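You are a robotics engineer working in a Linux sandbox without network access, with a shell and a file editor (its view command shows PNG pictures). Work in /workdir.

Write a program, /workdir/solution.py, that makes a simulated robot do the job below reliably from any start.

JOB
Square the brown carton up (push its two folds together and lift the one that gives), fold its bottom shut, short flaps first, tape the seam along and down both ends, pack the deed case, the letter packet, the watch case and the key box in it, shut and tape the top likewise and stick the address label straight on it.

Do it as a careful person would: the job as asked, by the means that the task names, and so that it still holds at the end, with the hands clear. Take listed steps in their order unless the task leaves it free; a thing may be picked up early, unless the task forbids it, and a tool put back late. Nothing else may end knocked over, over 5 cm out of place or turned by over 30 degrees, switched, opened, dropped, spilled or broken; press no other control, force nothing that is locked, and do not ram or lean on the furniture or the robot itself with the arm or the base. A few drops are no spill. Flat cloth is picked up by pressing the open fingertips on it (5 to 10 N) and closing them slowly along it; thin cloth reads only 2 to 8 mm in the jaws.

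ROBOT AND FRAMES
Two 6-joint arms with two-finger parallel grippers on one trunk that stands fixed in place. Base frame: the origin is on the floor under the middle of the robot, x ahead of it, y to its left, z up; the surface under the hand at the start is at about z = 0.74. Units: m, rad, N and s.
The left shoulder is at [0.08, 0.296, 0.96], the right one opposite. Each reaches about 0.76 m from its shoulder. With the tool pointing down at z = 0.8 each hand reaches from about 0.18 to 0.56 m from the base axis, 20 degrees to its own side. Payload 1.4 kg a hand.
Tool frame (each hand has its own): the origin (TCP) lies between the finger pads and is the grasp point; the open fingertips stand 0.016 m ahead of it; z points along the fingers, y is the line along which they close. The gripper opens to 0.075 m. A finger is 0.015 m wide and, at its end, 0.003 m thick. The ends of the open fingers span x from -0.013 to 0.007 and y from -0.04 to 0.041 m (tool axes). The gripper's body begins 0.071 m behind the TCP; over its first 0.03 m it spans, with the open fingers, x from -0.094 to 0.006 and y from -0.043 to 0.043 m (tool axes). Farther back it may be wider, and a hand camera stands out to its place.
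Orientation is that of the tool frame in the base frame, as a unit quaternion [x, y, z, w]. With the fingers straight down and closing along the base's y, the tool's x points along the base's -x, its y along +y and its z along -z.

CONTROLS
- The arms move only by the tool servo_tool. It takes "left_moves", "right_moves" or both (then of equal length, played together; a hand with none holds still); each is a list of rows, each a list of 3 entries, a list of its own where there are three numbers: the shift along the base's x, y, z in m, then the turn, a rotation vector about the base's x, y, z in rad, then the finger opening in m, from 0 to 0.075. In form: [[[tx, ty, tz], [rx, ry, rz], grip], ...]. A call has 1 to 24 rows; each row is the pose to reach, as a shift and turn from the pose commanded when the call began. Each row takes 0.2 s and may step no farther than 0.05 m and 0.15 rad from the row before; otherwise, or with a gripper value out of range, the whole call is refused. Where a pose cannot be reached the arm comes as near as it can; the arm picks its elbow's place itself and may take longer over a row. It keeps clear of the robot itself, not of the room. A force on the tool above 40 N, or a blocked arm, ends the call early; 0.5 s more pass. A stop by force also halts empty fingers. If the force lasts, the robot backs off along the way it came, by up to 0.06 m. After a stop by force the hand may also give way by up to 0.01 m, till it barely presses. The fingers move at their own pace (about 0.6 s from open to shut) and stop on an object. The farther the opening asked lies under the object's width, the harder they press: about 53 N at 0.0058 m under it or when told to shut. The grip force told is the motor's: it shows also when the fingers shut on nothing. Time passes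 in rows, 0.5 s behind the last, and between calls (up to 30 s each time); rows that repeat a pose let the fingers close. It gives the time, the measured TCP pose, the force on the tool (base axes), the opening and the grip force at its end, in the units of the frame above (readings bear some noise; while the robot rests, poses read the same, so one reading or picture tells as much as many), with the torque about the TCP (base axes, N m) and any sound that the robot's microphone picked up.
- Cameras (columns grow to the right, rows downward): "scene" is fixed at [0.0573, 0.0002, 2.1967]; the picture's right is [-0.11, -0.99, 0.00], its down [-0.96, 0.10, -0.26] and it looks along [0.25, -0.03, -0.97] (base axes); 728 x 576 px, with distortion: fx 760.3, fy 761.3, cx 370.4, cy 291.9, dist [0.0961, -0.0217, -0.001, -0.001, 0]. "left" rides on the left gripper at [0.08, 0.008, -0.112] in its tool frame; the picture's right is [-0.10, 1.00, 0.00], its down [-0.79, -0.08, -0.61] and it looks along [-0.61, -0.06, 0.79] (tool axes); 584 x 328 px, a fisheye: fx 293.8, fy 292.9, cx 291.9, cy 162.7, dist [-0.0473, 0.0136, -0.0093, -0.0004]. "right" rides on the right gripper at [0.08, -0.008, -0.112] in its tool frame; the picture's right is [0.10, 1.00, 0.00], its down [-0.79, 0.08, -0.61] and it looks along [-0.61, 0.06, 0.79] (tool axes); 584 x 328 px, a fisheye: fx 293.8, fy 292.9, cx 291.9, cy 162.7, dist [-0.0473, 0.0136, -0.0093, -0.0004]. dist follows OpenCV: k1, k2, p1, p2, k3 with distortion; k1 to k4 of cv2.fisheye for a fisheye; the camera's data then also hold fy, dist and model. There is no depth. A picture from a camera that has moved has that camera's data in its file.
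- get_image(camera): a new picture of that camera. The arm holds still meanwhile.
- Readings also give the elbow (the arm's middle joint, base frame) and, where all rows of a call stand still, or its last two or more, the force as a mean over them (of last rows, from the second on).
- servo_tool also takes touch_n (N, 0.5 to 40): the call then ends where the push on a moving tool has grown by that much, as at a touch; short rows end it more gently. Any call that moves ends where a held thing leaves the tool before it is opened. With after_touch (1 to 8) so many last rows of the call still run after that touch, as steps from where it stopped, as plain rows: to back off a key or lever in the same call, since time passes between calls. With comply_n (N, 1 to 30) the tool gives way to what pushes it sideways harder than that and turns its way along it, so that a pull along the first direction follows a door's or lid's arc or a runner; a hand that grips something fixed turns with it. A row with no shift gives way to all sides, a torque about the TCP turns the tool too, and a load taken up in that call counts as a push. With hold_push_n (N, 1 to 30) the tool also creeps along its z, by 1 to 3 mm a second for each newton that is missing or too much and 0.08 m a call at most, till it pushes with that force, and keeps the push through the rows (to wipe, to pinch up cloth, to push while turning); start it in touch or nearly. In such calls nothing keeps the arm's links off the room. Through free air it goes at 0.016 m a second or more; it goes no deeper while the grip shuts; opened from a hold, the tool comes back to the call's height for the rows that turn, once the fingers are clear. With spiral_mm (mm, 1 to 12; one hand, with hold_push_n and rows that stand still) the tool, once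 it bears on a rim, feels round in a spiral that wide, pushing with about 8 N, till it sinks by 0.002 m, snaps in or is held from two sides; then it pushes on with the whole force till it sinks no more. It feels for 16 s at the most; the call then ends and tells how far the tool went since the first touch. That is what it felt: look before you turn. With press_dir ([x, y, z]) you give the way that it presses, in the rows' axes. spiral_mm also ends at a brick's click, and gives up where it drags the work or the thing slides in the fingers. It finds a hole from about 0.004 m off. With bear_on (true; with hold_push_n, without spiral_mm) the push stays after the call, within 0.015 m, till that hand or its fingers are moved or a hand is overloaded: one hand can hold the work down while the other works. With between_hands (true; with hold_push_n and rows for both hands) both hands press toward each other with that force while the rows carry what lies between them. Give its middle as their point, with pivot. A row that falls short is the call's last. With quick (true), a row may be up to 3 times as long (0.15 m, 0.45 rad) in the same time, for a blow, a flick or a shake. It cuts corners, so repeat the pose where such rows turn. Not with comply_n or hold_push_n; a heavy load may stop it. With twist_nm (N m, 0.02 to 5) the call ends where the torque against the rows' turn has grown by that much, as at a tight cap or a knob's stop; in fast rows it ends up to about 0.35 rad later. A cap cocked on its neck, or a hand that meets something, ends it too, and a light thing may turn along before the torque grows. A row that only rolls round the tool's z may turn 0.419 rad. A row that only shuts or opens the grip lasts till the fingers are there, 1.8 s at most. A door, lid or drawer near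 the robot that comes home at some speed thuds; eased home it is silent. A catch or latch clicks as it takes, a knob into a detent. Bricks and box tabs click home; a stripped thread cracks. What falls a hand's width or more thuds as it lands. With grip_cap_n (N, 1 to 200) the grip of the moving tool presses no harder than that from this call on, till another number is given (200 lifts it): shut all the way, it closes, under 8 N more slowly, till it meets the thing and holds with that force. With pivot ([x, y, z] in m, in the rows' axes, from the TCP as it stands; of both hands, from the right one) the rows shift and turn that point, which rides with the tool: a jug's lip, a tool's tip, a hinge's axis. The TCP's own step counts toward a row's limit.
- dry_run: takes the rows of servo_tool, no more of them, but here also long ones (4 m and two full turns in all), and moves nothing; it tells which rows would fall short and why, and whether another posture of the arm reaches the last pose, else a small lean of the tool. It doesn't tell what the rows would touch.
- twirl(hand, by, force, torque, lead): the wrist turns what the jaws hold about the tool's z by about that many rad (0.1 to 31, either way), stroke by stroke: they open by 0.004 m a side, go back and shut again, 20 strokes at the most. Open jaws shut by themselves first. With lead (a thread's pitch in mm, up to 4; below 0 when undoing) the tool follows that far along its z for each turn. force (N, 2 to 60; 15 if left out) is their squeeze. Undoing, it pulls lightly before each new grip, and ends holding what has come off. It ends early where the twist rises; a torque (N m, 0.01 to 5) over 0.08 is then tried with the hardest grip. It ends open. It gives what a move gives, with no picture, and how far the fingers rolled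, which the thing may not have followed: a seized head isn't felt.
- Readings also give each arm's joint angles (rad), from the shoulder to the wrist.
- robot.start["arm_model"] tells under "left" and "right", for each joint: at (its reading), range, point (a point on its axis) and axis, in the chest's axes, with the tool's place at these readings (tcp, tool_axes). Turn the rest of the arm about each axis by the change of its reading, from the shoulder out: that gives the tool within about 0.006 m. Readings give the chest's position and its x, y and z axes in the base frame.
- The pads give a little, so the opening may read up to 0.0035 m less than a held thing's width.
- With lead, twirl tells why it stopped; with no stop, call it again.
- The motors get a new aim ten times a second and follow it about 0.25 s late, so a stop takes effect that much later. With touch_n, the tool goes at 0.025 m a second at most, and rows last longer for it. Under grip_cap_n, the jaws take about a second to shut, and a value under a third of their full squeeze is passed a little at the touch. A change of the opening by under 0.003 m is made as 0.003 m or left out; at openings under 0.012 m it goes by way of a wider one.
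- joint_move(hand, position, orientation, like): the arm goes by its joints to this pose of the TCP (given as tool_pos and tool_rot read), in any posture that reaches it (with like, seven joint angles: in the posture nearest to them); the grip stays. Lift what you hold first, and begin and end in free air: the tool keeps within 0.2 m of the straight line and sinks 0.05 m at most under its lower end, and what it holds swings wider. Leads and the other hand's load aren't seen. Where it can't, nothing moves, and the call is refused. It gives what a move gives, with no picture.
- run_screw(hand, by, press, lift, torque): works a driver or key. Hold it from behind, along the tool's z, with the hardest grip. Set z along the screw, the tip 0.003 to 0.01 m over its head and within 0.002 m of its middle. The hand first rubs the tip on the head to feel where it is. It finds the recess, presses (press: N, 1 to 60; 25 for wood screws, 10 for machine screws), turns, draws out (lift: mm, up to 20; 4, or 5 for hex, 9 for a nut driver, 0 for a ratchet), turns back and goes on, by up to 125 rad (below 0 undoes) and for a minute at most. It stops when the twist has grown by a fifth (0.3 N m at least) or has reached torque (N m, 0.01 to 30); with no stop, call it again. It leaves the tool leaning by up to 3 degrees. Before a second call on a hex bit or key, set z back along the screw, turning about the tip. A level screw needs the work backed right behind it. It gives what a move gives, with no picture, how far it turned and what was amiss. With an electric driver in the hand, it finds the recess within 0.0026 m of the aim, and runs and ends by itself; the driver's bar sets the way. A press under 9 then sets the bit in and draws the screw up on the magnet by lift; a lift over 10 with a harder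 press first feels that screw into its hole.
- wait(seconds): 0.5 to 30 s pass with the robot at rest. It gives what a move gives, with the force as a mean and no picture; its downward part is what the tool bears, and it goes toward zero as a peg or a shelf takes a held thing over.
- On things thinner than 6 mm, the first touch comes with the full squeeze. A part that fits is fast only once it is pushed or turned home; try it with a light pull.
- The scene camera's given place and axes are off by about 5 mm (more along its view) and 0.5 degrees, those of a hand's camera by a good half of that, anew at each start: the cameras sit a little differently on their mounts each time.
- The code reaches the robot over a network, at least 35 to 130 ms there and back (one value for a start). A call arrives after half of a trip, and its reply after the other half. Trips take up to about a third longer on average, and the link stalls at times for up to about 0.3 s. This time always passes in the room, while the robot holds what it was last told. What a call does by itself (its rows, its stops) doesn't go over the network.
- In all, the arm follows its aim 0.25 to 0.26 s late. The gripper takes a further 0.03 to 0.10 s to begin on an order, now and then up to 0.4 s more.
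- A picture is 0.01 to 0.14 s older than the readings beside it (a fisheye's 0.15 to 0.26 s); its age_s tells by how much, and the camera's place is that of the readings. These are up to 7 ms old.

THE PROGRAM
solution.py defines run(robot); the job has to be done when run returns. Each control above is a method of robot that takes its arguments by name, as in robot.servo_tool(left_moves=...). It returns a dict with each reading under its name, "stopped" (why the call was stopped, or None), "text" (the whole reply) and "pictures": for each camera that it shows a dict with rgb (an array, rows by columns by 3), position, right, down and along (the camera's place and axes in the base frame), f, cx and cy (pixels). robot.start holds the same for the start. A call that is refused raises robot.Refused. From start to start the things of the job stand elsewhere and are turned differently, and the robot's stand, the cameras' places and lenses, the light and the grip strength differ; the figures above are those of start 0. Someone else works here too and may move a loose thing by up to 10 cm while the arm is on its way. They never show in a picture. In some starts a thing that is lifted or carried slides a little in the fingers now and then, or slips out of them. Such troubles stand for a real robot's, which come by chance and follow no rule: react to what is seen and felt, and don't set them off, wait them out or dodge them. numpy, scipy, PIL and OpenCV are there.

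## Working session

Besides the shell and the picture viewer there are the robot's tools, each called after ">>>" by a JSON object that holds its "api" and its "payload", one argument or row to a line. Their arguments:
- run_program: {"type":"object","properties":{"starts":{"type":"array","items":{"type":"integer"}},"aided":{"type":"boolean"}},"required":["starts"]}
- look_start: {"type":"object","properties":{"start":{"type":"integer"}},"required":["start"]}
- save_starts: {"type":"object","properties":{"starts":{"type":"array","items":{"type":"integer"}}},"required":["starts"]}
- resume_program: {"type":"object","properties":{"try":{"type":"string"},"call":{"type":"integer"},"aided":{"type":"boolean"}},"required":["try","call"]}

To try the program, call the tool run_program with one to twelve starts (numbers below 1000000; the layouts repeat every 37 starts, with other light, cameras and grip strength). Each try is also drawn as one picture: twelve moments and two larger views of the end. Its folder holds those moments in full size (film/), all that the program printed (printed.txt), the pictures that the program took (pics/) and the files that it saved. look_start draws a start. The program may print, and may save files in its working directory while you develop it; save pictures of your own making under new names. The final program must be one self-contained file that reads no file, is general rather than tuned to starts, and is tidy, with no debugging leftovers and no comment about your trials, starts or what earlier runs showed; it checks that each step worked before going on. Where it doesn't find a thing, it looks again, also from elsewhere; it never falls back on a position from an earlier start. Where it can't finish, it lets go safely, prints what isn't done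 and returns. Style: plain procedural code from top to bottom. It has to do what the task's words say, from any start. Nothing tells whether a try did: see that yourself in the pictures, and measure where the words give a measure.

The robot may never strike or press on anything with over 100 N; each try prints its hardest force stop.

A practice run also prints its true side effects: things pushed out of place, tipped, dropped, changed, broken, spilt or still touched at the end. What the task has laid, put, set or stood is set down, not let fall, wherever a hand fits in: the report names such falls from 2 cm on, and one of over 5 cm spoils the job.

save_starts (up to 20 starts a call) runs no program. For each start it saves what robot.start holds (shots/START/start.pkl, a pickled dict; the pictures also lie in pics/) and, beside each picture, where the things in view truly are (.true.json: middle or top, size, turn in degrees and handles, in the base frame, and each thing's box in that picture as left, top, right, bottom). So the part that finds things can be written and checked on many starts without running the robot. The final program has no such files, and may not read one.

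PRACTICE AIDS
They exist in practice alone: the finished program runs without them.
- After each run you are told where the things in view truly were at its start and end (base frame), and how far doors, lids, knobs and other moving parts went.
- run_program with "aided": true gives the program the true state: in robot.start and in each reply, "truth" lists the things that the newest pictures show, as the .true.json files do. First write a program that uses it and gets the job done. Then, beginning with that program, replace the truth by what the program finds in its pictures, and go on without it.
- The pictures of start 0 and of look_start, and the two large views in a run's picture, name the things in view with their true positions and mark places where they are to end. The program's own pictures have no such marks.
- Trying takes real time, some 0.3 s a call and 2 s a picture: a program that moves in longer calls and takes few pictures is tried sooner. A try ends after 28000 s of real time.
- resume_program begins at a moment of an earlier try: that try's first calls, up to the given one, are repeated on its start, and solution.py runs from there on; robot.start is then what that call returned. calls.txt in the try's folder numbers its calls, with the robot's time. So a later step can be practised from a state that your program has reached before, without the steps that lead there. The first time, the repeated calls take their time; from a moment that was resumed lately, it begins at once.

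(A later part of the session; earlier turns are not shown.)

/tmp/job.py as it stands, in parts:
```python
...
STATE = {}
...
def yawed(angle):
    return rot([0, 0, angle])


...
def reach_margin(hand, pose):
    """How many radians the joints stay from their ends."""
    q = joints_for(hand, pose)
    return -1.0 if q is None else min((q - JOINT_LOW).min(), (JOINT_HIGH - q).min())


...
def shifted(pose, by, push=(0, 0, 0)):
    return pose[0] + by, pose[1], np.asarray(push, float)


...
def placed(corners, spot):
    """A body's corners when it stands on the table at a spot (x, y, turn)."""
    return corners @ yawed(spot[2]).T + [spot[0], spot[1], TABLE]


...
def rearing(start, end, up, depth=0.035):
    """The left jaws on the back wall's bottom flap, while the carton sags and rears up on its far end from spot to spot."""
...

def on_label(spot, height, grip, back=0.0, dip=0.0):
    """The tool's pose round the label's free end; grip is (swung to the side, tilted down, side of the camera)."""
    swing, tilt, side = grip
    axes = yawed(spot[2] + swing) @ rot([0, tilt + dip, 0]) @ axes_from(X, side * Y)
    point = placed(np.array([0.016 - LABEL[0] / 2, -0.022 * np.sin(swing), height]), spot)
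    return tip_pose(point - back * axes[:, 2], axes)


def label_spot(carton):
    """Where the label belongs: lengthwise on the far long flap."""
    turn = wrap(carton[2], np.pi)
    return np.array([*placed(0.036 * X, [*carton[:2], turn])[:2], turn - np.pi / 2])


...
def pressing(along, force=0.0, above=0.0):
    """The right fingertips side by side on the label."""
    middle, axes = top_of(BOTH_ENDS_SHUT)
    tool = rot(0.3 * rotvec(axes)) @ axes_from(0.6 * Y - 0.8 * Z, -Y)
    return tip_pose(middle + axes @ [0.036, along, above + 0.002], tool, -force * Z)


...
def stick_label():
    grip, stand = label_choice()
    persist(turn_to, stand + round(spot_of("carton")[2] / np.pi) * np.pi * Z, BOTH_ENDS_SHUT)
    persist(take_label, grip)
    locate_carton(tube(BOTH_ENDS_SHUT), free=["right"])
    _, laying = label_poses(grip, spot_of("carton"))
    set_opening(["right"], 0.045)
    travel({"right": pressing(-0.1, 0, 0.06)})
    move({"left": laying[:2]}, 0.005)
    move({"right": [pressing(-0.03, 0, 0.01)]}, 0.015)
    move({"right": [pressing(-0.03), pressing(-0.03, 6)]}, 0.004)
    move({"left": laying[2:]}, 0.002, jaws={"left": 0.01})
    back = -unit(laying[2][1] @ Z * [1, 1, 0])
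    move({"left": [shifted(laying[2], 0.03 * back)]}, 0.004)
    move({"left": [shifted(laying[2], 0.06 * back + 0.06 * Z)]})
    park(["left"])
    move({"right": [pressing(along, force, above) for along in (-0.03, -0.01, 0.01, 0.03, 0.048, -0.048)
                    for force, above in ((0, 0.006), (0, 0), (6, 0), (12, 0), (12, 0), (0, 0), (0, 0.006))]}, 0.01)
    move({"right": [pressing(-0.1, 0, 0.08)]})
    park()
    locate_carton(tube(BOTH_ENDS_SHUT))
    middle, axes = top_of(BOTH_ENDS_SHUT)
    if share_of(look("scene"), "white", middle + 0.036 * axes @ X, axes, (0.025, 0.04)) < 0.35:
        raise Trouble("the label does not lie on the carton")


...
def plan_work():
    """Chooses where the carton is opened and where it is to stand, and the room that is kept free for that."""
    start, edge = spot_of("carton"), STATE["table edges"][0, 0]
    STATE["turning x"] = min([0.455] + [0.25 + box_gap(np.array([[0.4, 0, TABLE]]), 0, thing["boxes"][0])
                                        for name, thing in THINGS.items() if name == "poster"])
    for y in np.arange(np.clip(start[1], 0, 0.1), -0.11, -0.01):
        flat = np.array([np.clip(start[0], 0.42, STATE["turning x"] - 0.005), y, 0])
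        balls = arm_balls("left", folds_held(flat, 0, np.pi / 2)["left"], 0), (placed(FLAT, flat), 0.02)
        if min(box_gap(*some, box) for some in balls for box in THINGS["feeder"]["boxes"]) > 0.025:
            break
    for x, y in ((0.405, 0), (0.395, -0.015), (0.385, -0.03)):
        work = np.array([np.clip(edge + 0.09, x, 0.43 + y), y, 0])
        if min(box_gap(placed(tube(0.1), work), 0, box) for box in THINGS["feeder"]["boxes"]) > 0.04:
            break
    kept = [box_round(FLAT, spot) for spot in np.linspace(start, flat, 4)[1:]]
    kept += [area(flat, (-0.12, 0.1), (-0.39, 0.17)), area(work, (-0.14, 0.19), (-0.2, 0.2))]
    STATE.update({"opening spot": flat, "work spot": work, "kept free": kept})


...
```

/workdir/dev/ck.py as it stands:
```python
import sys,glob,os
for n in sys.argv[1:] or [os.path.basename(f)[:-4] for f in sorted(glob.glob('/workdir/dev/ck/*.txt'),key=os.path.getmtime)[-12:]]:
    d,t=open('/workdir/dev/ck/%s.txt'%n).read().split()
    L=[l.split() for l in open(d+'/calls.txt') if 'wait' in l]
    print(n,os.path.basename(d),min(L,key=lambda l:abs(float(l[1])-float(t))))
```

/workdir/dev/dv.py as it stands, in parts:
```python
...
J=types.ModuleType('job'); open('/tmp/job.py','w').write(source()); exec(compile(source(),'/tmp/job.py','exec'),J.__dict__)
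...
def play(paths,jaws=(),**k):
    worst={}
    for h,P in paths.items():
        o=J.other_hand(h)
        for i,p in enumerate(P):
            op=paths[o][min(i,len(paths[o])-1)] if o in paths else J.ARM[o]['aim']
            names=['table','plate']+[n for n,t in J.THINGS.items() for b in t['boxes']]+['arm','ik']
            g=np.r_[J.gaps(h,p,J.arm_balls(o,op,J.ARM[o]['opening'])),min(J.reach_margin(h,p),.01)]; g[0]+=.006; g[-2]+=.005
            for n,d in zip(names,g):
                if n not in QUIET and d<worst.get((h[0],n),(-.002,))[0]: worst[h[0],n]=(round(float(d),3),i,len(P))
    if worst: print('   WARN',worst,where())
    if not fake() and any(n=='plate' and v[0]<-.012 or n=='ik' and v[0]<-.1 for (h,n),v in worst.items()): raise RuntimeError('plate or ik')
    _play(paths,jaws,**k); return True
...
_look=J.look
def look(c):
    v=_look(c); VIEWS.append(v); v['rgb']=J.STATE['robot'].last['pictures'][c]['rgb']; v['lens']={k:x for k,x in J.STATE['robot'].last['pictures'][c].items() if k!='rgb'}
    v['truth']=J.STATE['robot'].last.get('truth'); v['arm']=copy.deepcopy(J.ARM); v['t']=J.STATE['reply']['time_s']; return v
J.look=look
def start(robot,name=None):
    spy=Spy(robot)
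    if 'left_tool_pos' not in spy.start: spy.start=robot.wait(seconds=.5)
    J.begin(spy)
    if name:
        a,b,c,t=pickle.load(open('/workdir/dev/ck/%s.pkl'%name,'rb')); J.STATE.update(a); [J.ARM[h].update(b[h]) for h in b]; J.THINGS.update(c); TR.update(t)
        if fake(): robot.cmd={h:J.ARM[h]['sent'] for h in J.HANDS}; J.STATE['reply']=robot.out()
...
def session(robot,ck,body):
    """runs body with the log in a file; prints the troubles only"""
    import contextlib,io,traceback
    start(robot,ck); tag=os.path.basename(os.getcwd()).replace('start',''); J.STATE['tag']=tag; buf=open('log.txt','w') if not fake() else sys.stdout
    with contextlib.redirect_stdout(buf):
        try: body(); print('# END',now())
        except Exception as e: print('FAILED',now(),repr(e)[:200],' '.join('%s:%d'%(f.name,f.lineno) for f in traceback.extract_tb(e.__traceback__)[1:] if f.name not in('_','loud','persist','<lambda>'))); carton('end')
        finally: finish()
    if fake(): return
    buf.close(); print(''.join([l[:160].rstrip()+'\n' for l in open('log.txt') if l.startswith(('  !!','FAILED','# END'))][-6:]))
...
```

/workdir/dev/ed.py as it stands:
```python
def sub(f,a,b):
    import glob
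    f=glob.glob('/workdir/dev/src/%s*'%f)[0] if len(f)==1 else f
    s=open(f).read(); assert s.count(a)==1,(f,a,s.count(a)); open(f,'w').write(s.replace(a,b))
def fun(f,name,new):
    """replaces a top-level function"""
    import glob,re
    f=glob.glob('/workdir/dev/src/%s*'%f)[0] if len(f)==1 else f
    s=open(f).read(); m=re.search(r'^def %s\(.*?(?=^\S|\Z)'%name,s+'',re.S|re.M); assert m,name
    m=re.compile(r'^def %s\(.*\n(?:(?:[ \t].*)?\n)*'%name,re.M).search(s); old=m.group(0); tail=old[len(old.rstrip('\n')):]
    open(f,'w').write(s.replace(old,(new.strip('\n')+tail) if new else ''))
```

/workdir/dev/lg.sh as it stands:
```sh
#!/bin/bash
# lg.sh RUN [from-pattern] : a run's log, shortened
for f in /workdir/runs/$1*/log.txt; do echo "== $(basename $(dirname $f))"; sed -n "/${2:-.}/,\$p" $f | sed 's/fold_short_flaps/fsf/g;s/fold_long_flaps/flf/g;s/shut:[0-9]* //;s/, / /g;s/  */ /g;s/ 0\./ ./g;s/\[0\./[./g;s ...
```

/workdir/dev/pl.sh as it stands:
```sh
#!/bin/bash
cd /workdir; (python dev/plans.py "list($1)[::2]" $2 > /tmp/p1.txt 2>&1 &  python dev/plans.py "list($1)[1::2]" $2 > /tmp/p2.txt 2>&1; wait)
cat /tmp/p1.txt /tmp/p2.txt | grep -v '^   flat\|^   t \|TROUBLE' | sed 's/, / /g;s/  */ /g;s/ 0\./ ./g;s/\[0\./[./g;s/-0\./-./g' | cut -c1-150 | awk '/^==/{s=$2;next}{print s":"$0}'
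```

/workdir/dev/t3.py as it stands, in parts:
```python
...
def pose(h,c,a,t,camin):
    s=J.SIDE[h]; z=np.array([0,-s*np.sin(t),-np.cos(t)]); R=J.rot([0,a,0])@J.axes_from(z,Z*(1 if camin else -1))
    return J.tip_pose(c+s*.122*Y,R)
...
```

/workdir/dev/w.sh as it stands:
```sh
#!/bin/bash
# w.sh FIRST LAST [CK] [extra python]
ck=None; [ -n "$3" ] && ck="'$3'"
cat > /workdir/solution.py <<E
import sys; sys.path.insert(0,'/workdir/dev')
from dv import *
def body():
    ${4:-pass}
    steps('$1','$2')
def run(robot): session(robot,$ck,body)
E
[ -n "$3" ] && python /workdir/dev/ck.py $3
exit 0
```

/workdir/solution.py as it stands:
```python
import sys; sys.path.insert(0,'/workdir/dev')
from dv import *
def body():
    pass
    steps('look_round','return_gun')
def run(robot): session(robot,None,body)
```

```bash
cd /workdir && python - <<'E'
import sys; sys.path.insert(0,'dev')
from ed import *
sub('/workdir/dev/dv.py',"v=_look(c); VIEWS.append(v); v['rgb']","v=_look(c); v['rgb']")
sub('/workdir/dev/dv.py',"v['t']=J.STATE['reply']['time_s']; return v","v['t']=J.STATE['reply']['time_s']; VIEWS.append({k:x for k,x in v.items() if k not in('rays','colour')}); return v")
sub('/workdir/dev/dv.py',"open('log.txt','w')","open('log.txt','w',buffering=1)")
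E
cat > /tmp/t.py <<'E'
import sys; sys.path.insert(0,'/workdir/dev')
from dv import *
def reachlen(pose):
    s=1; w=pose[0]-pose[1]@[.044,0,.1663]-[.06,.3,.96]; sw=np.arctan2(w[1],w[0]); l=J.yawed(-sw)@pose[1]; p=np.arctan2(l[0,2],l[2,2])
    return np.hypot(np.hypot(w[0],w[1])-.02-.074*np.sin(p),w[2]-.074*np.cos(p))-.264-np.hypot(.06,.245)
for x in (.41,.44,.465):
  for y in (-.11,0,.06,.12):
    st=np.array([x,y,0]); end=np.array([.4,-.03,.6])
    P=[J.rearing(st,end,0,-.025)]+[J.rearing(st,end,u) for u in [0,.2,.45,*np.linspace(.6,1.57,6)]]+[J.shifted(J.rearing(st,end,np.pi/2,-.03),.05*J.Y-.03*J.X)]
    print(x,y,' '.join('%5.2f'%J.reach_margin('left',p) for p in P),'| %.3f'%max(map(reachlen,P)))
E
python /tmp/t.py; dev/w.sh return_gun return_gun 137_122_label
```

```text
0.41 -0.11  0.42  0.42  0.73  1.03  1.05  1.25  1.12  0.93  0.88  0.96  0.71 | -0.080
0.41 0  0.26  0.26  0.57  0.89  1.03  1.22  1.04  0.81  0.77  0.88  0.69 | -0.049
0.41 0.06  0.19  0.18  0.49  0.81  0.98  1.21  0.99  0.67  0.54  0.71  0.64 | -0.027
0.41 0.12  0.12  0.11  0.41  0.72  0.92  1.20  0.95  0.51  0.14  0.33  0.49 | -0.004
0.44 -0.11  0.44  0.47  0.79  1.00  1.03  1.22  1.06  0.92  0.87  0.96  0.71 | -0.074
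0.44 0  0.29  0.32  0.63  0.97  1.00  1.20  0.98  0.76  0.74  0.88  0.69 | -0.046
0.44 0.06  0.22  0.25  0.56  0.88  0.99  1.19  0.93  0.61  0.49  0.71  0.64 | -0.023
0.44 0.12  0.16  0.18  0.48  0.80  0.97  1.17  0.88  0.42 -0.02  0.33  0.49 | -0.000
0.465 -0.11  0.48  0.53  0.85  0.97  1.01  1.19  1.01  0.91  0.87  0.96  0.71 | -0.069
0.465 0  0.33  0.38  0.69  0.95  0.98  1.18  0.92  0.71  0.71  0.88  0.69 | -0.043
0.465 0.06  0.26  0.31  0.62  0.93  0.97  1.17  0.87  0.55  0.45  0.71  0.64 | -0.020
0.465 0.12  0.20  0.25  0.55  0.87  0.95  1.15  0.81  0.33 -1.00  0.33  0.49 | 0.002
137_122_label 137_start122 ['573', '1032.7', 's', 'wait']
```

>>> {"api": "resume_program", "payload": {
  "try": "137_start122",
  "call": 573,
  "aided": true
}}

```text
start 122: the program ran to its end; ended at 1060 s after 20 calls; force stops 0; side effects: none; picture: runs/138_start122/film.png
truly, at the start (base frame, m): brown carton middle [0.374, 0.173, 0.742], turned -84.0 degrees; deed case middle [0.646, -0.389, 0.758], turned 168.0 degrees; brown carton inside top [0.33, 0.168, 0.823], turned -84.0 degrees; letter packet middle [0.379, 0.392, 0.752], turned 106.0 degrees; watch case middle [0.39, 0.554, 0.756], turned -64.0 degrees; key box middle [0.496, 0.358, 0.753], turned -74.0 degrees; address label middle [0.597, 0.359, 0.815], turned -109.0 degrees; brown carton back bottom flap middle [0.3, 0.004, 0.751], turned to 0.0 degrees (shut 90.0, open 0.0); brown carton back wall middle [0.391, 0.014, 0.751], turned to 178.0 degrees (shut 90.0, open 0.0); brown carton front bottom flap middle [0.284, 0.163, 0.742], turned to 0.0 degrees (shut 90.0, open 0.0); brown carton left bottom flap middle [0.283, 0.204, 0.748], turned to 0.0 degrees (shut 90.0, open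 0.0); brown carton left wall middle [0.37, 0.213, 0.748], turned to 2.0 degrees (shut 90.0, open 0.0); brown carton back top flap middle [0.482, 0.023, 0.751], turned to 0.0 degrees (shut 90.0, open 0.0); brown carton left top flap middle [0.457, 0.222, 0.748], turned to 0.0 degrees (shut 90.0, open 0.0); brown carton front top flap middle [0.465, 0.182, 0.742], turned to 0.0 degrees (shut 90.0, open 0.0); label feeder middle [0.622, 0.35, 0.777], turned -109.0 degrees
truly, at the end (base frame, m): brown carton middle [0.49, -0.004, 0.792], turned -92.0 degrees; deed case middle [0.373, -0.028, 0.765], turned 87.0 degrees; brown carton inside top [0.408, -0.001, 0.748], turned -92.0 degrees; letter packet middle [0.44, -0.001, 0.759], turned 88.0 degrees; watch case middle [0.44, -0.006, 0.787], turned -93.0 degrees; key box middle [0.369, 0.003, 0.796], turned -93.0 degrees; address label middle [0.44, -0.004, 0.845], turned 178.0 degrees
truly, parts that move: brown carton back bottom flap turns from 90 (shut) to 0 (open) degrees: 0 at the start, -2.6 to 90.3 on the way, 90 at the end; brown carton back wall turns from 90 (shut) to 0 (open) degrees: 178 at the start, 87.7 to 178 on the way, 91.5 at the end; brown carton front bottom flap turns from 90 (shut) to 0 (open) degrees: 0 at the start, -0.6 to 90.3 on the way, 90 at the end; brown carton left bottom flap turns from 90 (shut) to 0 (open) degrees: 0 at the start, -10.8 to 103.8 on the way, 89.7 at the end; brown carton left wall turns from 90 (shut) to 0 (open) degrees: 2 at the start, 2 to 92.3 on the way, 88.5 at the end; brown carton back top flap turns from 90 (shut) to 0 (open) degrees: 0 at the start, 0 to 90.3 on the way, 90.3 at the end; brown carton left top flap turns from 90 (shut) to 0 (open)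 degrees: 0 at the start, -0.9 to 172 on the way, 100.5 at the end; brown carton front top flap turns from 90 (shut) to 0 (open) degrees: 0 at the start, -1.3 to 90.3 on the way, 90.3 at the end
# END t1060
```

```bash
cd /workdir && python - <<'E'
import sys; sys.path.insert(0,'dev')
from ed import *
sub('j','np.clip(start[1], 0, 0.1)','np.clip(start[1], 0, 0.08)')
sub('i','''def on_label(spot, height''','''LABEL_OFF_SEAM = 0.033


def on_label(spot, height''')
sub('i','placed(0.036 * X, [*carton','placed(LABEL_OFF_SEAM * X, [*carton')
sub('i','axes @ [0.036, along','axes @ [LABEL_OFF_SEAM, along')
sub('i','middle + 0.036 * axes @ X','middle + LABEL_OFF_SEAM * axes @ X')
sub('/workdir/dev/dv.py'," or n=='ik' and v[0]<-.1","")
E
dev/pl.sh 'range(37)' | grep 'TROUB\|!!\|WARN' | head; grep -c TROUBLE /tmp/p1.txt /tmp/p2.txt; dev/w.sh look_round return_gun
```

```text
2: WARN {('r' 'deed case'): (-.003 0 5)} make_room:2067 move_gun:1617 take_gun:1449
33: WARN {('l' 'feeder'): (-.002 7 8)} ake_room:2063 put_aside:1869 put_on_table:1776 put_good:1767
/tmp/p1.txt:0
/tmp/p2.txt:0
```

>>> {"api": "run_program", "payload": {
  "starts": [119,124,125,127,129,130],
  "aided": true
}}

```text
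start 119: the program ran to its end; ended at 1097 s after 646 calls; force stops 0; side effects: none; picture: runs/139_start119/film.png
truly, at the start (base frame, m): brown carton middle [0.495, 0.199, 0.742], turned -103.0 degrees; deed case middle [0.641, -0.36, 0.758], turned -175.0 degrees; brown carton inside top [0.451, 0.209, 0.823], turned -103.0 degrees; letter packet middle [0.402, 0.409, 0.752], turned -43.0 degrees; watch case middle [0.617, 0.595, 0.756], turned -44.0 degrees; key box middle [0.425, 0.534, 0.753], turned -173.0 degrees; address label middle [0.694, 0.437, 0.815], turned -107.0 degrees; brown carton back bottom flap middle [0.37, 0.064, 0.751], turned to 0.0 degrees (shut 90.0, open 0.0); brown carton right bottom flap middle [0.364, 0.024, 0.745], turned to -0.0 degrees (shut 90.0, open 0.0); brown carton back wall middle [0.459, 0.043, 0.751], turned to 178.0 degrees (shut 90.0, open 0.0); brown carton front bottom flap middle [0.406, 0.22, 0.742], turned to 0.0 degrees (shut 90.0, open 0.0); brown carton left bottom flap middle [0.419, 0.258, 0.748], turned to 0.0 degrees (shut 90.0, open 0.0); brown carton back top flap middle [0.548, 0.023, 0.751], turned to 0.0 degrees (shut 90.0, open 0.0); brown carton left wall middle [0.504, 0.238, 0.748], turned to 2.0 degrees (shut 90.0, open 0.0); brown carton front top flap middle [0.584, 0.178, 0.742], turned to 0.0 degrees (shut 90.0, open 0.0); brown carton left top flap middle [0.589, 0.218, 0.748], turned to 0.0 degrees (shut 90.0, open 0.0)
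truly, at the end (base frame, m): brown carton middle [0.503, 0.036, 0.792], turned -93.0 degrees; address label middle [0.448, 0.044, 0.845], turned 180.0 degrees
truly, parts that move: brown carton back bottom flap turns from 90 (shut) to 0 (open) degrees: 0 at the start, -2.8 to 90.3 on the way, 90.3 at the end; brown carton right bottom flap turns from 90 (shut) to 0 (open) degrees: -0 at the start, -0 to 172 on the way, 89.7 at the end; brown carton back wall turns from 90 (shut) to 0 (open) degrees: 178 at the start, 87.7 to 178 on the way, 92.4 at the end; brown carton front bottom flap turns from 90 (shut) to 0 (open) degrees: 0 at the start, 0 to 90.3 on the way, 90 at the end; brown carton left bottom flap turns from 90 (shut) to 0 (open) degrees: 0 at the start, -10.6 to 100.2 on the way, 89.7 at the end; brown carton back top flap turns from 90 (shut) to 0 (open) degrees: 0 at the start, -0.1 to 90.4 on the way, 90.3 at the end; brown carton left wall turns from 90 (shut) to 0 (open) degrees: 2 at the start, 2 to 92.3 on the way, 87.6 at the end; brown carton front top flap turns from 90 (shut) to 0 (open) degrees: 0 at the start, -3.3 to 90.3 on the way, 90.3 at the end
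  !! t586 pack_one the watch case is not rightly between the fingers pack_one:1887 put_aside:1868 take_good:1759
  !! t598 pack_one the watch case has been moved pack_one:1887 put_aside:1868 take_good:1751 expect:936
  !! t632 pack_one the watch case has been moved pack_one:1893 take_good:1751 expect:936
  !! t644 pack_one the watch case has been moved pack_one:1893 take_good:1751 expect:936
# END t1097

start 124: the program ran to its end; ended at 700 s after 460 calls; force stops 0; side effects: cp carton back bottom is still touched; cp carton front bottom is still touched; picture: runs/139_start124/film.png
truly, at the start (base frame, m): brown carton middle [0.375, 0.09, 0.742], turned -90.0 degrees; deed case middle [0.414, -0.474, 0.758], turned 164.0 degrees; brown carton inside top [0.33, 0.09, 0.823], turned -90.0 degrees; letter packet middle [0.263, 0.28, 0.752], turned -104.0 degrees; watch case middle [0.343, 0.493, 0.756], turned 81.0 degrees; key box middle [0.371, 0.263, 0.753], turned -87.0 degrees; address label middle [0.49, 0.33, 0.815], turned -90.0 degrees; brown carton back bottom flap middle [0.284, -0.07, 0.751], turned to 0.0 degrees (shut 90.0, open 0.0); brown carton back wall middle [0.375, -0.07, 0.751], turned to 178.0 degrees (shut 90.0, open 0.0); brown carton left bottom flap middle [0.288, 0.13, 0.748], turned to 0.0 degrees (shut 90.0, open 0.0); brown carton front bottom flap middle [0.284, 0.09, 0.742], turned to 0.0 degrees (shut 90.0, open 0.0); brown carton left wall middle [0.375, 0.13, 0.748], turned to 2.0 degrees (shut 90.0, open 0.0); brown carton back top flap middle [0.466, -0.07, 0.751], turned to 0.0 degrees (shut 90.0, open 0.0); brown carton left top flap middle [0.462, 0.13, 0.748], turned to 0.0 degrees (shut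 90.0, open 0.0); label feeder middle [0.516, 0.33, 0.777], turned -90.0 degrees; brown carton front top flap middle [0.466, 0.09, 0.742], turned to 0.0 degrees (shut 90.0, open 0.0)
truly, at the end (base frame, m): brown carton middle [0.503, -0.002, 0.871], turned 91.0 degrees; deed case middle [0.5, -0.545, 0.758], turned -175.0 degrees; brown carton inside top [0.421, -0.003, 0.916], turned 91.0 degrees; letter packet middle [0.263, 0.28, 0.752], turned -104.0 degrees; watch case middle [0.343, 0.493, 0.756], turned 81.0 degrees; key box middle [0.372, 0.266, 0.753], turned -89.0 degrees; address label middle [0.49, 0.33, 0.815], turned -90.0 degrees; brown carton right bottom flap middle [0.418, 0.082, 0.912], turned to 99.2 degrees (shut 90.0, open 0.0); brown carton right wall middle [0.419, 0.122, 0.871], turned to 87.7 degrees (shut 90.0, open 0.0); brown carton front bottom flap middle [0.462, -0.002, 0.922], turned to 90.3 degrees (shut 90.0, open 0.0); brown carton back bottom flap middle [0.379, 0.003, 0.922], turned to 90.3 degrees (shut 90.0, open 0.0); brown carton back wall middle [0.339, 0.003, 0.871], turned to 92.3 degrees (shut 90.0, open 0.0); brown carton left wall middle [0.422, -0.122, 0.871], turned to 87.7 degrees (shut 90.0, open 0.0); brown carton left bottom flap middle [0.423, -0.081, 0.918], turned to 90.0 degrees (shut 90.0, open 0.0); brown carton front top flap middle [0.501, -0.002, 0.78], turned to 1.8 degrees (shut 90.0, open 0.0); brown carton back top flap middle [0.343, 0.003, 0.78], turned to 6.1 degrees (shut 90.0, open 0.0)
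truly, parts that move: brown carton back bottom flap turns from 90 (shut) to 0 (open) degrees: 0 at the start, -3.3 to 90.4 on the way, 90.3 at the end; brown carton back wall turns from 90 (shut) to 0 (open) degrees: 178 at the start, 87.3 to 178 on the way, 92.3 at the end; brown carton left bottom flap turns from 90 (shut) to 0 (open) degrees: 0 at the start, -11.8 to 102.1 on the way, 90 at the end; brown carton front bottom flap turns from 90 (shut) to 0 (open) degrees: 0 at the start, -0.4 to 90.3 on the way, 90.3 at the end; brown carton left wall turns from 90 (shut) to 0 (open) degrees: 2 at the start, 2 to 92.7 on the way, 87.7 at the end; brown carton back top flap turns from 90 (shut) to 0 (open) degrees: 0 at the start, -0.2 to 13.5 on the way, 6.1 at the end; brown carton left top flap turns from 90 (shut) to 0 (open) degrees: 0 at the start, -1 to 1.9 on the way, 1.4 at the end; brown carton front top flap turns from 90 (shut) to 0 (open) degrees: 0 at the start, -9.5 to 3 on the way, 1.8 at the end
  !! t601 tape_once the gun is not to be found tape_once:1648 move_gun:1607 locate:924
  !! t626 tape_once the gun is not to be found tape_once:1648 move_gun:1607 locate:924
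  !! t650 tape_once the gun is not to be found tape_once:1648 move_gun:1607 locate:924
  !! t675 tape_once the gun is not to be found tape_once:1648 move_gun:1607 locate:924
  !! t700 tape_once the gun is not to be found tape_once:1648 move_gun:1607 locate:924
FAILED t700 Trouble('the gun is not to be found') body:5 steps:242 tape_seam:1674 tape_once:1648 move_gun:1607 locate:924

start 125: the program ran to its end; ended at 1238 s after 717 calls; force stops 2, the hardest at 56 N; side effects: none; picture: runs/139_start125/film.png
truly, at the start (base frame, m): brown carton middle [0.398, 0.033, 0.742], turned -96.0 degrees; deed case middle [0.347, -0.553, 0.758], turned 80.0 degrees; brown carton inside top [0.353, 0.038, 0.823], turned -96.0 degrees; letter packet middle [0.307, 0.262, 0.752], turned -167.0 degrees; watch case middle [0.405, 0.352, 0.756], turned 1.0 degrees; key box middle [0.635, 0.005, 0.753], turned -145.0 degrees; address label middle [0.564, 0.234, 0.815], turned -101.0 degrees; brown carton left bottom flap middle [0.315, 0.083, 0.748], turned to 0.0 degrees (shut 90.0, open 0.0); brown carton left wall middle [0.402, 0.073, 0.748], turned to 2.0 degrees (shut 90.0, open 0.0); brown carton front bottom flap middle [0.307, 0.043, 0.742], turned to 0.0 degrees (shut 90.0, open 0.0); brown carton left top flap middle [0.489, 0.063, 0.748], turned to 0.0 degrees (shut 90.0, open 0.0); label feeder middle [0.589, 0.23, 0.777], turned -101.0 degrees; brown carton front top flap middle [0.488, 0.023, 0.742], turned to 0.0 degrees (shut 90.0, open 0.0); red tape gun middle [0.481, -0.33, 0.769], turned 8.0 degrees; brown carton right bottom flap middle [0.288, -0.156, 0.745], turned to -0.0 degrees (shut 90.0, open 0.0); brown carton right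 wall middle [0.375, -0.166, 0.745], turned to 2.0 degrees (shut 90.0, open 0.0)
truly, at the end (base frame, m): brown carton middle [0.49, -0.011, 0.792], turned -92.0 degrees; address label middle [0.446, -0.015, 0.845], turned -180.0 degrees
truly, parts that move: brown carton left bottom flap turns from 90 (shut) to 0 (open) degrees: 0 at the start, -11.2 to 96.1 on the way, 89.7 at the end; brown carton left wall turns from 90 (shut) to 0 (open) degrees: 2 at the start, 2 to 92.3 on the way, 88.3 at the end; brown carton front bottom flap turns from 90 (shut) to 0 (open) degrees: 0 at the start, -1.4 to 90.3 on the way, 90 at the end; brown carton left top flap turns from 90 (shut) to 0 (open) degrees: 0 at the start, -0.9 to 100.5 on the way, 100.4 at the end; brown carton front top flap turns from 90 (shut) to 0 (open) degrees: 0 at the start, -0.9 to 90.4 on the way, 90.3 at the end; brown carton right bottom flap turns from 90 (shut) to 0 (open) degrees: -0 at the start, -0.1 to 169.6 on the way, 89.7 at the end; brown carton right wall turns from 90 (shut) to 0 (open) degrees: 2 at the start, 2 to 92.3 on the way, 88.3 at the end; brown carton back bottom flap turns from 90 (shut) to 0 (open) degrees: 0 at the start, -2.8 to 90.4 on the way, 90 at the end
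  !! t596 pack_one the deed case is gone pack_one:1893 take_good:1751 expect:932
  !! t667 pack_one a thing has slipped out of the left hand pack_one:1893 take_good:1761 send:240
  !! t675 pack_one stopped in row 1 (left hand): the force on the tool passed its limit at 51 N (the readings are from after the stop); the commanded pose is no
  !! t700 pack_one a thing has slipped out of the left hand pack_one:1893 take_good:1761 send:240
  !! t707 pack_one stopped in row 1 (left hand): the force on the tool passed its limit at 56 N (the readings are from after the stop); the commanded pose is no
# END t1238

start 127: the program ran to its end; ended at 1017 s after 565 calls; force stops 0; side effects: none; picture: runs/139_start127/film.png
truly, at the start (base frame, m): brown carton middle [0.346, 0.148, 0.742], turned -89.0 degrees; deed case middle [0.449, -0.428, 0.758], turned -170.0 degrees; brown carton inside top [0.302, 0.147, 0.823], turned -89.0 degrees; letter packet middle [0.342, 0.363, 0.752], turned -3.0 degrees; watch case middle [0.381, 0.475, 0.756], turned 137.0 degrees; key box middle [0.259, 0.449, 0.753], turned -103.0 degrees; address label middle [0.525, 0.412, 0.815], turned -78.0 degrees; brown carton back bottom flap middle [0.258, -0.014, 0.751], turned to 0.0 degrees (shut 90.0, open 0.0); brown carton back wall middle [0.349, -0.012, 0.751], turned to 178.0 degrees (shut 90.0, open 0.0); brown carton front bottom flap middle [0.255, 0.146, 0.742], turned to 0.0 degrees (shut 90.0, open 0.0); brown carton back top flap middle [0.441, -0.01, 0.751], turned to 0.0 degrees (shut 90.0, open 0.0); brown carton left bottom flap middle [0.258, 0.186, 0.748], turned to 0.0 degrees (shut 90.0, open 0.0); brown carton left wall middle [0.345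, 0.188, 0.748], turned to 2.0 degrees (shut 90.0, open 0.0); brown carton front top flap middle [0.438, 0.15, 0.742], turned to 0.0 degrees (shut 90.0, open 0.0); brown carton left top flap middle [0.433, 0.19, 0.748], turned to 0.0 degrees (shut 90.0, open 0.0); label feeder middle [0.551, 0.418, 0.777], turned -78.0 degrees
truly, at the end (base frame, m): brown carton middle [0.485, 0.009, 0.792], turned -90.0 degrees; address label middle [0.438, 0.002, 0.845], turned -177.0 degrees
truly, parts that move: brown carton back bottom flap turns from 90 (shut) to 0 (open) degrees: 0 at the start, -2.8 to 90.4 on the way, 90 at the end; brown carton back wall turns from 90 (shut) to 0 (open) degrees: 178 at the start, 87.7 to 178 on the way, 92.1 at the end; brown carton front bottom flap turns from 90 (shut) to 0 (open) degrees: 0 at the start, -0.5 to 90.3 on the way, 90 at the end; brown carton back top flap turns from 90 (shut) to 0 (open) degrees: 0 at the start, -1.4 to 90.3 on the way, 90.3 at the end; brown carton left bottom flap turns from 90 (shut) to 0 (open) degrees: 0 at the start, -11.4 to 98.4 on the way, 89.7 at the end; brown carton left wall turns from 90 (shut) to 0 (open) degrees: 2 at the start, 2 to 92.3 on the way, 87.9 at the end; brown carton front top flap turns from 90 (shut) to 0 (open) degrees: 0 at the start, -6.2 to 90.3 on the way, 90.3 at the end; brown carton left top flap turns from 90 (shut) to 0 (open) degrees: 0 at the start, -1.2 to 172 on the way, 100.2 at the end
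# END t1017

start 129: the program ran to its end; ended at 526 s after 313 calls; force stops 0; side effects: cp carton front top is still touched; picture: runs/139_start129/film.png
truly, at the start (base frame, m): brown carton middle [0.525, 0.09, 0.742], turned -90.0 degrees; deed case middle [0.543, -0.485, 0.758], turned -86.0 degrees; brown carton inside top [0.48, 0.09, 0.823], turned -90.0 degrees; letter packet middle [0.491, 0.433, 0.752], turned 66.0 degrees; watch case middle [0.616, 0.445, 0.756], turned -100.0 degrees; key box middle [0.392, 0.331, 0.753], turned -172.0 degrees; address label middle [0.64, 0.33, 0.815], turned -90.0 degrees; red tape gun middle [0.554, -0.298, 0.769], turned 5.0 degrees; brown carton right bottom flap middle [0.438, -0.11, 0.745], turned to -0.0 degrees (shut 90.0, open 0.0); brown carton back bottom flap middle [0.434, -0.07, 0.751], turned to 0.0 degrees (shut 90.0, open 0.0)
truly, at the end (base frame, m): brown carton middle [0.22, -0.005, 0.738], turned 90.0 degrees; deed case middle [0.543, -0.485, 0.758], turned -86.0 degrees; letter packet middle [0.491, 0.433, 0.752], turned 66.0 degrees; watch case middle [0.616, 0.445, 0.756], turned -100.0 degrees; key box middle [0.392, 0.331, 0.753], turned -172.0 degrees; address label middle [0.64, 0.33, 0.815], turned -90.0 degrees; brown carton left top flap middle [0.252, -0.125, 0.854], turned to -0.9 degrees (shut 90.0, open 0.0); brown carton right top flap middle [0.251, 0.119, 0.854], turned to 0.1 degrees (shut 90.0, open 0.0); brown carton back top flap middle [0.322, 0.0, 0.896], turned to -0.1 degrees (shut 90.0, open 0.0); brown carton left wall middle [0.293, -0.125, 0.777], turned to 88.0 degrees (shut 90.0, open 0.0); brown carton right wall middle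 [0.293, 0.119, 0.777], turned to 88.0 degrees (shut 90.0, open 0.0); brown carton back wall middle [0.365, 0.0, 0.815], turned to 92.0 degrees (shut 90.0, open 0.0); brown carton left bottom flap middle [0.314, -0.084, 0.735], turned to 89.8 degrees (shut 90.0, open 0.0); brown carton right bottom flap middle [0.314, 0.079, 0.74], turned to 95.8 degrees (shut 90.0, open 0.0); brown carton front top flap middle [0.179, -0.006, 0.819], turned to 2.3 degrees (shut 90.0, open 0.0); brown carton back bottom flap middle [0.353, 0.0, 0.751], turned to 90.1 degrees (shut 90.0, open 0.0)
truly, parts that move: brown carton right bottom flap turns from 90 (shut) to 0 (open) degrees: -0 at the start, -0.2 to 172 on the way, 95.8 at the end; brown carton back bottom flap turns from 90 (shut) to 0 (open) degrees: 0 at the start, -2.9 to 90.3 on the way, 90.1 at the end; brown carton left bottom flap turns from 90 (shut) to 0 (open) degrees: 0 at the start, -11.2 to 98 on the way, 89.8 at the end; brown carton front bottom flap turns from 90 (shut) to 0 (open) degrees: 0 at the start, -1.5 to 90.3 on the way, 90.1 at the end; brown carton left wall turns from 90 (shut) to 0 (open) degrees: 2 at the start, 2 to 92.3 on the way, 88 at the end; brown carton left top flap turns from 90 (shut) to 0 (open) degrees: 0 at the start, -1 to 0 on the way, -0.9 at the end; brown carton front top flap turns from 90 (shut) to 0 (open) degrees: 0 at the start, -1.6 to 3.3 on the way, 2.3 at the end; brown carton back wall turns from 90 (shut) to 0 (open) degrees: 178 at the start, 87.7 to 178 on the way, 92 at the end
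  !! t481 tip_once the carton is not to be seen as it should stand tip_once:1209 carry_carton:1159 locate_carton:775
  !! t496 tip_once the carton is not to be seen as it should stand tip_once:1206 locate_carton:775
  !! t510 tip_once the carton is not to be seen as it should stand tip_once:1206 locate_carton:775
  !! t525 tip_once the carton is not to be seen as it should stand tip_once:1206 locate_carton:775
FAILED t525 Trouble('the carton is not to be seen as it should stand') body:5 steps:242 turn_over:1220 tip_once:1206 locate_carton:775

start 130: the program ran to its end; ended at 1104 s after 608 calls; force stops 1, the hardest at 44 N; side effects: none; picture: runs/139_start130/film.png
truly, at the start (base frame, m): brown carton middle [0.45, 0.122, 0.742], turned -94.0 degrees; deed case middle [0.489, -0.445, 0.758], turned 113.0 degrees; brown carton inside top [0.405, 0.125, 0.823], turned -94.0 degrees; letter packet middle [0.308, 0.481, 0.752], turned 110.0 degrees; watch case middle [0.425, 0.538, 0.756], turned -101.0 degrees; key box middle [0.429, 0.348, 0.753], turned 77.0 degrees; address label middle [0.54, 0.38, 0.815], turned -90.0 degrees; brown carton back bottom flap middle [0.348, -0.031, 0.751], turned to 0.0 degrees (shut 90.0, open 0.0); brown carton front bottom flap middle [0.359, 0.128, 0.742], turned to 0.0 degrees (shut 90.0, open 0.0); brown carton back wall middle [0.439, -0.037, 0.751], turned to 178.0 degrees (shut 90.0, open 0.0); brown carton left bottom flap middle [0.365, 0.168, 0.748], turned to 0.0 degrees (shut 90.0, open 0.0); label feeder middle [0.566, 0.38, 0.777], turned -90.0 degrees; brown carton left wall middle [0.453, 0.162, 0.748], turned to 2.0 degrees (shut 90.0, open 0.0); brown carton back top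 flap middle [0.53, -0.043, 0.751], turned to 0.0 degrees (shut 90.0, open 0.0); brown carton front top flap middle [0.541, 0.116, 0.742], turned to 0.0 degrees (shut 90.0, open 0.0); brown carton left top flap middle [0.54, 0.157, 0.748], turned to 0.0 degrees (shut 90.0, open 0.0)
truly, at the end (base frame, m): brown carton middle [0.493, 0.008, 0.792], turned -88.0 degrees; address label middle [0.441, 0.0, 0.845], turned -177.0 degrees
truly, parts that move: brown carton back bottom flap turns from 90 (shut) to 0 (open) degrees: 0 at the start, -2.9 to 90.3 on the way, 90 at the end; brown carton front bottom flap turns from 90 (shut) to 0 (open) degrees: 0 at the start, -0.5 to 90.3 on the way, 90 at the end; brown carton back wall turns from 90 (shut) to 0 (open) degrees: 178 at the start, 87.1 to 178 on the way, 92.1 at the end; brown carton left bottom flap turns from 90 (shut) to 0 (open) degrees: 0 at the start, -10.3 to 99.5 on the way, 89.7 at the end; brown carton left wall turns from 90 (shut) to 0 (open) degrees: 2 at the start, 2 to 92.9 on the way, 87.9 at the end; brown carton back top flap turns from 90 (shut) to 0 (open) degrees: 0 at the start, -0.8 to 90.3 on the way, 90.3 at the end; brown carton front top flap turns from 90 (shut) to 0 (open) degrees: 0 at the start, -1.3 to 90.3 on the way, 90.3 at the end; brown carton left top flap turns from 90 (shut) to 0 (open) degrees: 0 at the start, -1 to 172 on the way, 99.9 at the end
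  !! t588 pack_one a thing has slipped out of the left hand pack_one:1893 take_good:1761 send:240
  !! t596 pack_one stopped in row 8 (left hand): the force on the tool passed its limit at 44 N (the readings are from after the stop); the commanded pose is no
# END t1104
```

```bash
cd /workdir; dev/lg.sh 139_start124 '# tape1' 170 | grep -v "None err False" | head -50; echo; dev/lg.sh 139_start129 '# turn_over' 170 | head -14
```

```text
== 139_start124
# tape1 t278
 carton t279 89 [ .416 .005 -.061] .76 [ .581 .881 8.371 17.286] true ([.425 .005 .916] -94.0) lb 90 rb 99 fb 90 bb 90 lt -1 ft -2
 find gun scene [ .329 -.473 .591] .74 err None
 find gun right [ .326 -.481 .588] .72 err (array([-11. 2.]) 3)
 grip (array([ .195 -.035 .001 -.002]) np.float64(0.9340584636301835) 1471)
 roll (-.148 -.052) err 1 -1 0 true x [-.8 -.3 -3.8] False
 roll (-.135 -.052) err 1 -2 2 true x [-.2 -7.2 -3.6] True
 roll (-.135 -.014) err 3 -0 2 true x [-.3 -5.9 -4.7] True
 grip (array([ .195 -.035 . -.002]) np.float64(0.9343707713125846) 1478)
 roll (-.103 .012) err -4 -1 -5 true x [-.5 -1.1 5.4] True
 NOTE t319 heard: snap rip rip
 roll (-.012 .012) err 1 3 -0 true x [-.5 -1.7 5.7] False
 NOTE t321 heard: snap
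 !! t321 tape_once the tape does not run along the seam tape_once:1662 lay_strip:1528
 carton t335 87 [ .427 .004 -.06 ] .61 [ .594 1.112 8.454 17.473] true ([.436 .005 .915] -93.0) lb 90 rb 99 fb 90 bb 90 lt -1 ft -7
 find gun scene [ .335 -.469 .634] .74 err (array([-8. 10.]) 3)
 find gun right [ .332 -.476 .63 ] .70 err (array([-11. 3.]) 3)
 grip (array([ .193 -.036 .001 -.003]) np.float64(0.9333333333333333) 1500)
 roll (-.148 -.052) err 2 -1 1 true x [-1.0 -1.2 -5.0] False
 roll (-.135 -.052) err 3 -3 2 true x [-.6 -8.1 -6.4] True
 roll (-.135 -.014) err 3 -0 2 true x [.1 -6.0 -5.8] True
 grip (array([ .194 -.035 . -.003]) np.float64(0.9390896921017403) 1494)
 roll (-.103 .012) err -5 -3 -7 true x [.0 -1.3 4.9] True
 NOTE t368 heard: snap rip
 roll (-.012 .012) err 1 -2 -0 true x [-.4 -2.7 6.0] False
 NOTE t370 heard: snap
 !! t370 tape_once the tape does not run along the seam tape_once:1662 lay_strip:1528
 carton t384 86 [ .437 .003 -.06 ] .61 [ .594 1.242 8.449 18.788] true ([.447 .005 .914] -93.0) lb 90 rb 99 fb 90 bb 90 lt -1 ft -9
 find gun scene [ .335 -.467 .671] .73 err (array([-8. 10.]) 2)
 find gun right [ .332 -.475 .668] .70 err (array([-11. 2.]) 2)
 grip (array([ .194 -.036 . -.003]) np.float64(0.9271613342409802) 1469)
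 roll (-.148 -.052) err 2 -0 1 true x [-1.1 -1.2 -5.1] False
 roll (-.135 -.052) err 4 1 4 true x [.3 -6.6 -5.2] True
 roll (-.135 -.014) err 2 0 3 true x [-.7 -6.4 -6.1] True
 grip (array([ .195 -.036 -. -.003]) np.float64(0.9326988443235894) 1471)
 roll (-.103 .012) err -6 -2 -6 true x [-.6 -.2 5.2] True
 roll (-.012 .012) err -1 2 -1 true x [-1.3 -2.7 4.7] True
 roll (0.105 .012) err 2 8 2 true x [-1.0 -2.8 4.7] True
 NOTE t431 heard: snap
 STOP t434 row 14 (right hand): the held thing left the tool 545 put_gun:1454 travel:383 send:229 l [-1. -1. -4.] F[.0 .7 1.4]<-[1.1 .4 .1] r* [ 76. -317. -45.] F[-1.7 -.
 NOTE t434 heard: thud
 !! t434 tape_once a thing has slipped out of the right hand tape_once:1663 lay_gun_down:1545 put_gun:1454 travel:383 send:240
 find gun scene [ .679 -.389 1.022] .69 err None
 WARN {('r' 'gun'): (-.015 10 30)} m:1671 tape_once:1648 move_gun:1621 swing_gun:1565 drag:1121
 find gun scene [ .655 -.368 -.108] .72 err (array([-8. 6.]) 1)
 find gun right [ .656 -.383 -.145] .53 err (array([-7. -9.]) -1)
 find gun scene [ .328 -.475 .586] .74 err (array([-7. 9.]) 3)
 carton t468 90 [ .429 .009 -.055] .87 [ .47 1.208 7.009 200. ] true ([.437 .008 .916] -93.0)
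 share right tape 1.00

== 139_start129
# turn_over t437
 carton t437 90 [.426 . 3.159] .95 [ .541 1.23 7.942 200. ] true ([.425 .001 .916] 92.0) lb 90 rb 99 fb 90 bb 90
 carton t437 90 [ .426 -. 3.164] .93 [ .585 1.063 7.249 200. ] true ([.425 .001 .916] 92.0) lb 90 rb 99 fb 90 bb 90
 carton t442 90 [.426 . 3.163] .95 [ .472 .787 5.208 200. ] true ([.425 .001 .916] 92.0) lb 90 rb 99 fb 90 bb 90
 carton t452 90 [ .418 -.004 -.004] .64 [ 1.008 1.035 14.765 200. ] true ([.462 .0 .823] 90.0) lb 90 rb 97 bb 90
 share right tape 1.00
 carton t456 90 [ .418 -.004 .005] .64 [ .913 .97 12.832 200. ] true ([.462 .0 .823] 90.0) lb 90 rb 97 bb 90
 carton t459 90 [ .419 .002 -.011] .90 [ .623 1.041 8.857 200. ] true ([.462 .0 .823] 90.0) lb 90 rb 97 fb 90 bb 90
 carton t468 None [.425 . . ] .57 [ 2.076 3.655 23.459 200. ] true ([.314 -.005 .737] 90.0) lb 90 rb 96 bb 90
 carton t472 None [.425 . . ] .35 [ 1.597 3.598 22.858 200. ] true ([.314 -.005 .737] 90.0)
 carton t481 None [.425 . . ] .18 [ .55 3.912 7.161 200. ] true None lb 90 rb 96 bb 90 ft 3
 !! t481 tip_once the carton is not to be seen as it should stand tip_once:1209 carry_carton:1159 locate_carton:775
 carton t484 None [.425 . . ] .47 [ 2.676 7.466 35.434 200. ] true None lb 90 rb 96 bb 90 ft 3
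```

```bash
cd /workdir && dev/lg.sh 139_start125 '# pack' 200 | grep -v "carton t\|ends" | sed -n 1,42p; dev/lg.sh 139_start130 '# pack' 200 | grep -A7 'slipped'
```

```text
== 139_start125
# pack t586
 find deed case scene [ .288 -.588 1.419] 1.00 err (array([6. 3.]) 0)
 take deed case r [ .288 -.588 1.419] [ 3.142 .2 -.007 . . ] room .019 
 find deed case right None err False
 find deed case scene None err False
 !! t596 pack_one the deed case is gone pack_one:1893 take_good:1751 expect:932
 find deed case scene None err False
 find deed case scene None err False
 find deed case right None err False
 find deed case right [ .28 -.567 1.442] .65 err (array([-2. 24.]) 2)
 take deed case r [ .28 -.567 1.442] [ 3.142 .2 -.007 . . ] room .019 
 find deed case right [ .275 -.592 1.447] .66 err (array([-7. -1.]) 2)
 find letter packet scene [.299 .265 .235] .94 err (array([-8. 3.]) 0)
 take letter packet l [.299 .265 .235] [. .2 .016 .2 .2 ] room .009 
 find letter packet left [.3 .266 .237] .58 err (array([-7. 4.]) 1)
 STOP t667 row 3 (left hand): the held thing left the tool ack_one:1893 take_good:1761 send:229 l* [-5. -4. 51.] F[1.1 .5 -.2]<-[.0 -.1 6.6] r [ 2. -. .] F[-.4 -.7 .2]<-[.3 -.3 .3]
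 !! t667 pack_one a thing has slipped out of the left hand pack_one:1893 take_good:1761 send:240
 STOP t675 row 1 (left hand): 51 N t_good:1768 set_opening:302 send:229 l* [-6. 10. 15.] F[1.3 -3.2 14.7]<-[-.6 -5.0 36.3] r [ . -1. .] F[-.5 -.3 -.6]<-[.6 .5 -.1]
 !! t675 pack_one stopped in row 1 (left hand): the force on the tool passed its limit at 51 N (the readings are from after the stop); the commanded pose is now the mea pack_one:1881 lay_goods_down:17
 find letter packet scene None err False
 find letter packet scene [.298 .254 .363] .94 err (array([-8. 2.]) 1)
 take letter packet l [.298 .254 .363] [. .2 .016 .2 .2 ] room .014 
 find letter packet left [.299 .257 .364] .59 err (array([-7. 5.]) 1)
 STOP t700 row 3 (left hand): the held thing left the tool ack_one:1893 take_good:1761 send:229 l* [ -6. -10. 49.] F[.7 .3 -.9]<-[-.5 -.7 9.9] r [-2. 2. -.] F[.0 -.7 .4]<-[.5 -.6 .4]
 !! t700 pack_one a thing has slipped out of the left hand pack_one:1893 take_good:1761 send:240
 STOP t707 row 1 (left hand): 56 N t_good:1768 set_opening:302 send:229 l* [-9. 11. 17.] F[2.7 -2.7 20.9]<-[-.6 -3.6 35.7] r [ 1. -1. .] F[.3 -.1 .3]<-[-.7 2.0 -.6]
 !! t707 pack_one stopped in row 1 (left hand): the force on the tool passed its limit at 56 N (the readings are from after the stop); the commanded pose is now the mea pack_one:1881 lay_goods_down:17
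 find letter packet scene None err False
 find letter packet scene [.3 .242 .498] .95 err (array([-8. 3.]) 1)
 take letter packet l [.3 .242 .498] [. .2 .016 .2 . ] room .016 
 find letter packet left [.302 .244 .499] .62 err (array([-6. 5.]) 1)
 find watch case scene [.396 .356 .056] 1.00 err (array([-9. 4.]) 2)
 take watch case l [.396 .356 .056] [. .2 .021 . . ] room .019 
 find watch case left [.399 .36 .034] .81 err (array([-6. 8.]) 1)
 find key box scene [ .427 -.646 1.565] 1.00 err (array([7. 4.]) 1)
 find key box scene [ .427 -.646 1.565] 1.00 err (array([7. 4.]) 1)
 take key box r [ .427 -.646 1.565] [ 3.142 .2 .015 -.2 . ] room .014 
 find key box right [ .412 -.655 -1.561] .93 err (array([-8. -5.]) 2)
 aside key box [ .427 -.646 1.565] [ .39 -.65 1.565]
 find key box scene None err False
 find key box scene [ .402 -.638 -1.519] .99 err (array([6. 4.]) 1)
 !! t588 pack_one a thing has slipped out of the left hand pack_one:1893 take_good:1761 send:240
 STOP t596 row 8 (left hand): 44 N on_table:1776 put_good:1767 send:229 l* [ -2. 2. -40.] F[1.9 1.4 5.2]<-[-.5 .4 -.7] r [ . -. -1.] F[.0 -.5 -.9]<-[.2 .8 -.6]
 !! t596 pack_one stopped in row 8 (left hand): the force on the tool passed its limit at 44 N (the readings are from after the stop); the commanded pose is now the mea pack_one:1881 lay_goods_down:17
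 share scene pink .00
 find letter packet scene [.298 .479 1.913] .88 err (array([-5. -3.]) 0)
 carton t602 90 [ .397 .003 -.006] .99 [ .685 .899 9.421 200. ] true ([.403 .003 .748] 90.0)
 take letter packet l [.298 .479 1.913] [. .2 .016 . . ] room .019 
 find letter packet left [.303 .488 1.904] .61 err (array([. 6.]) -1)
```

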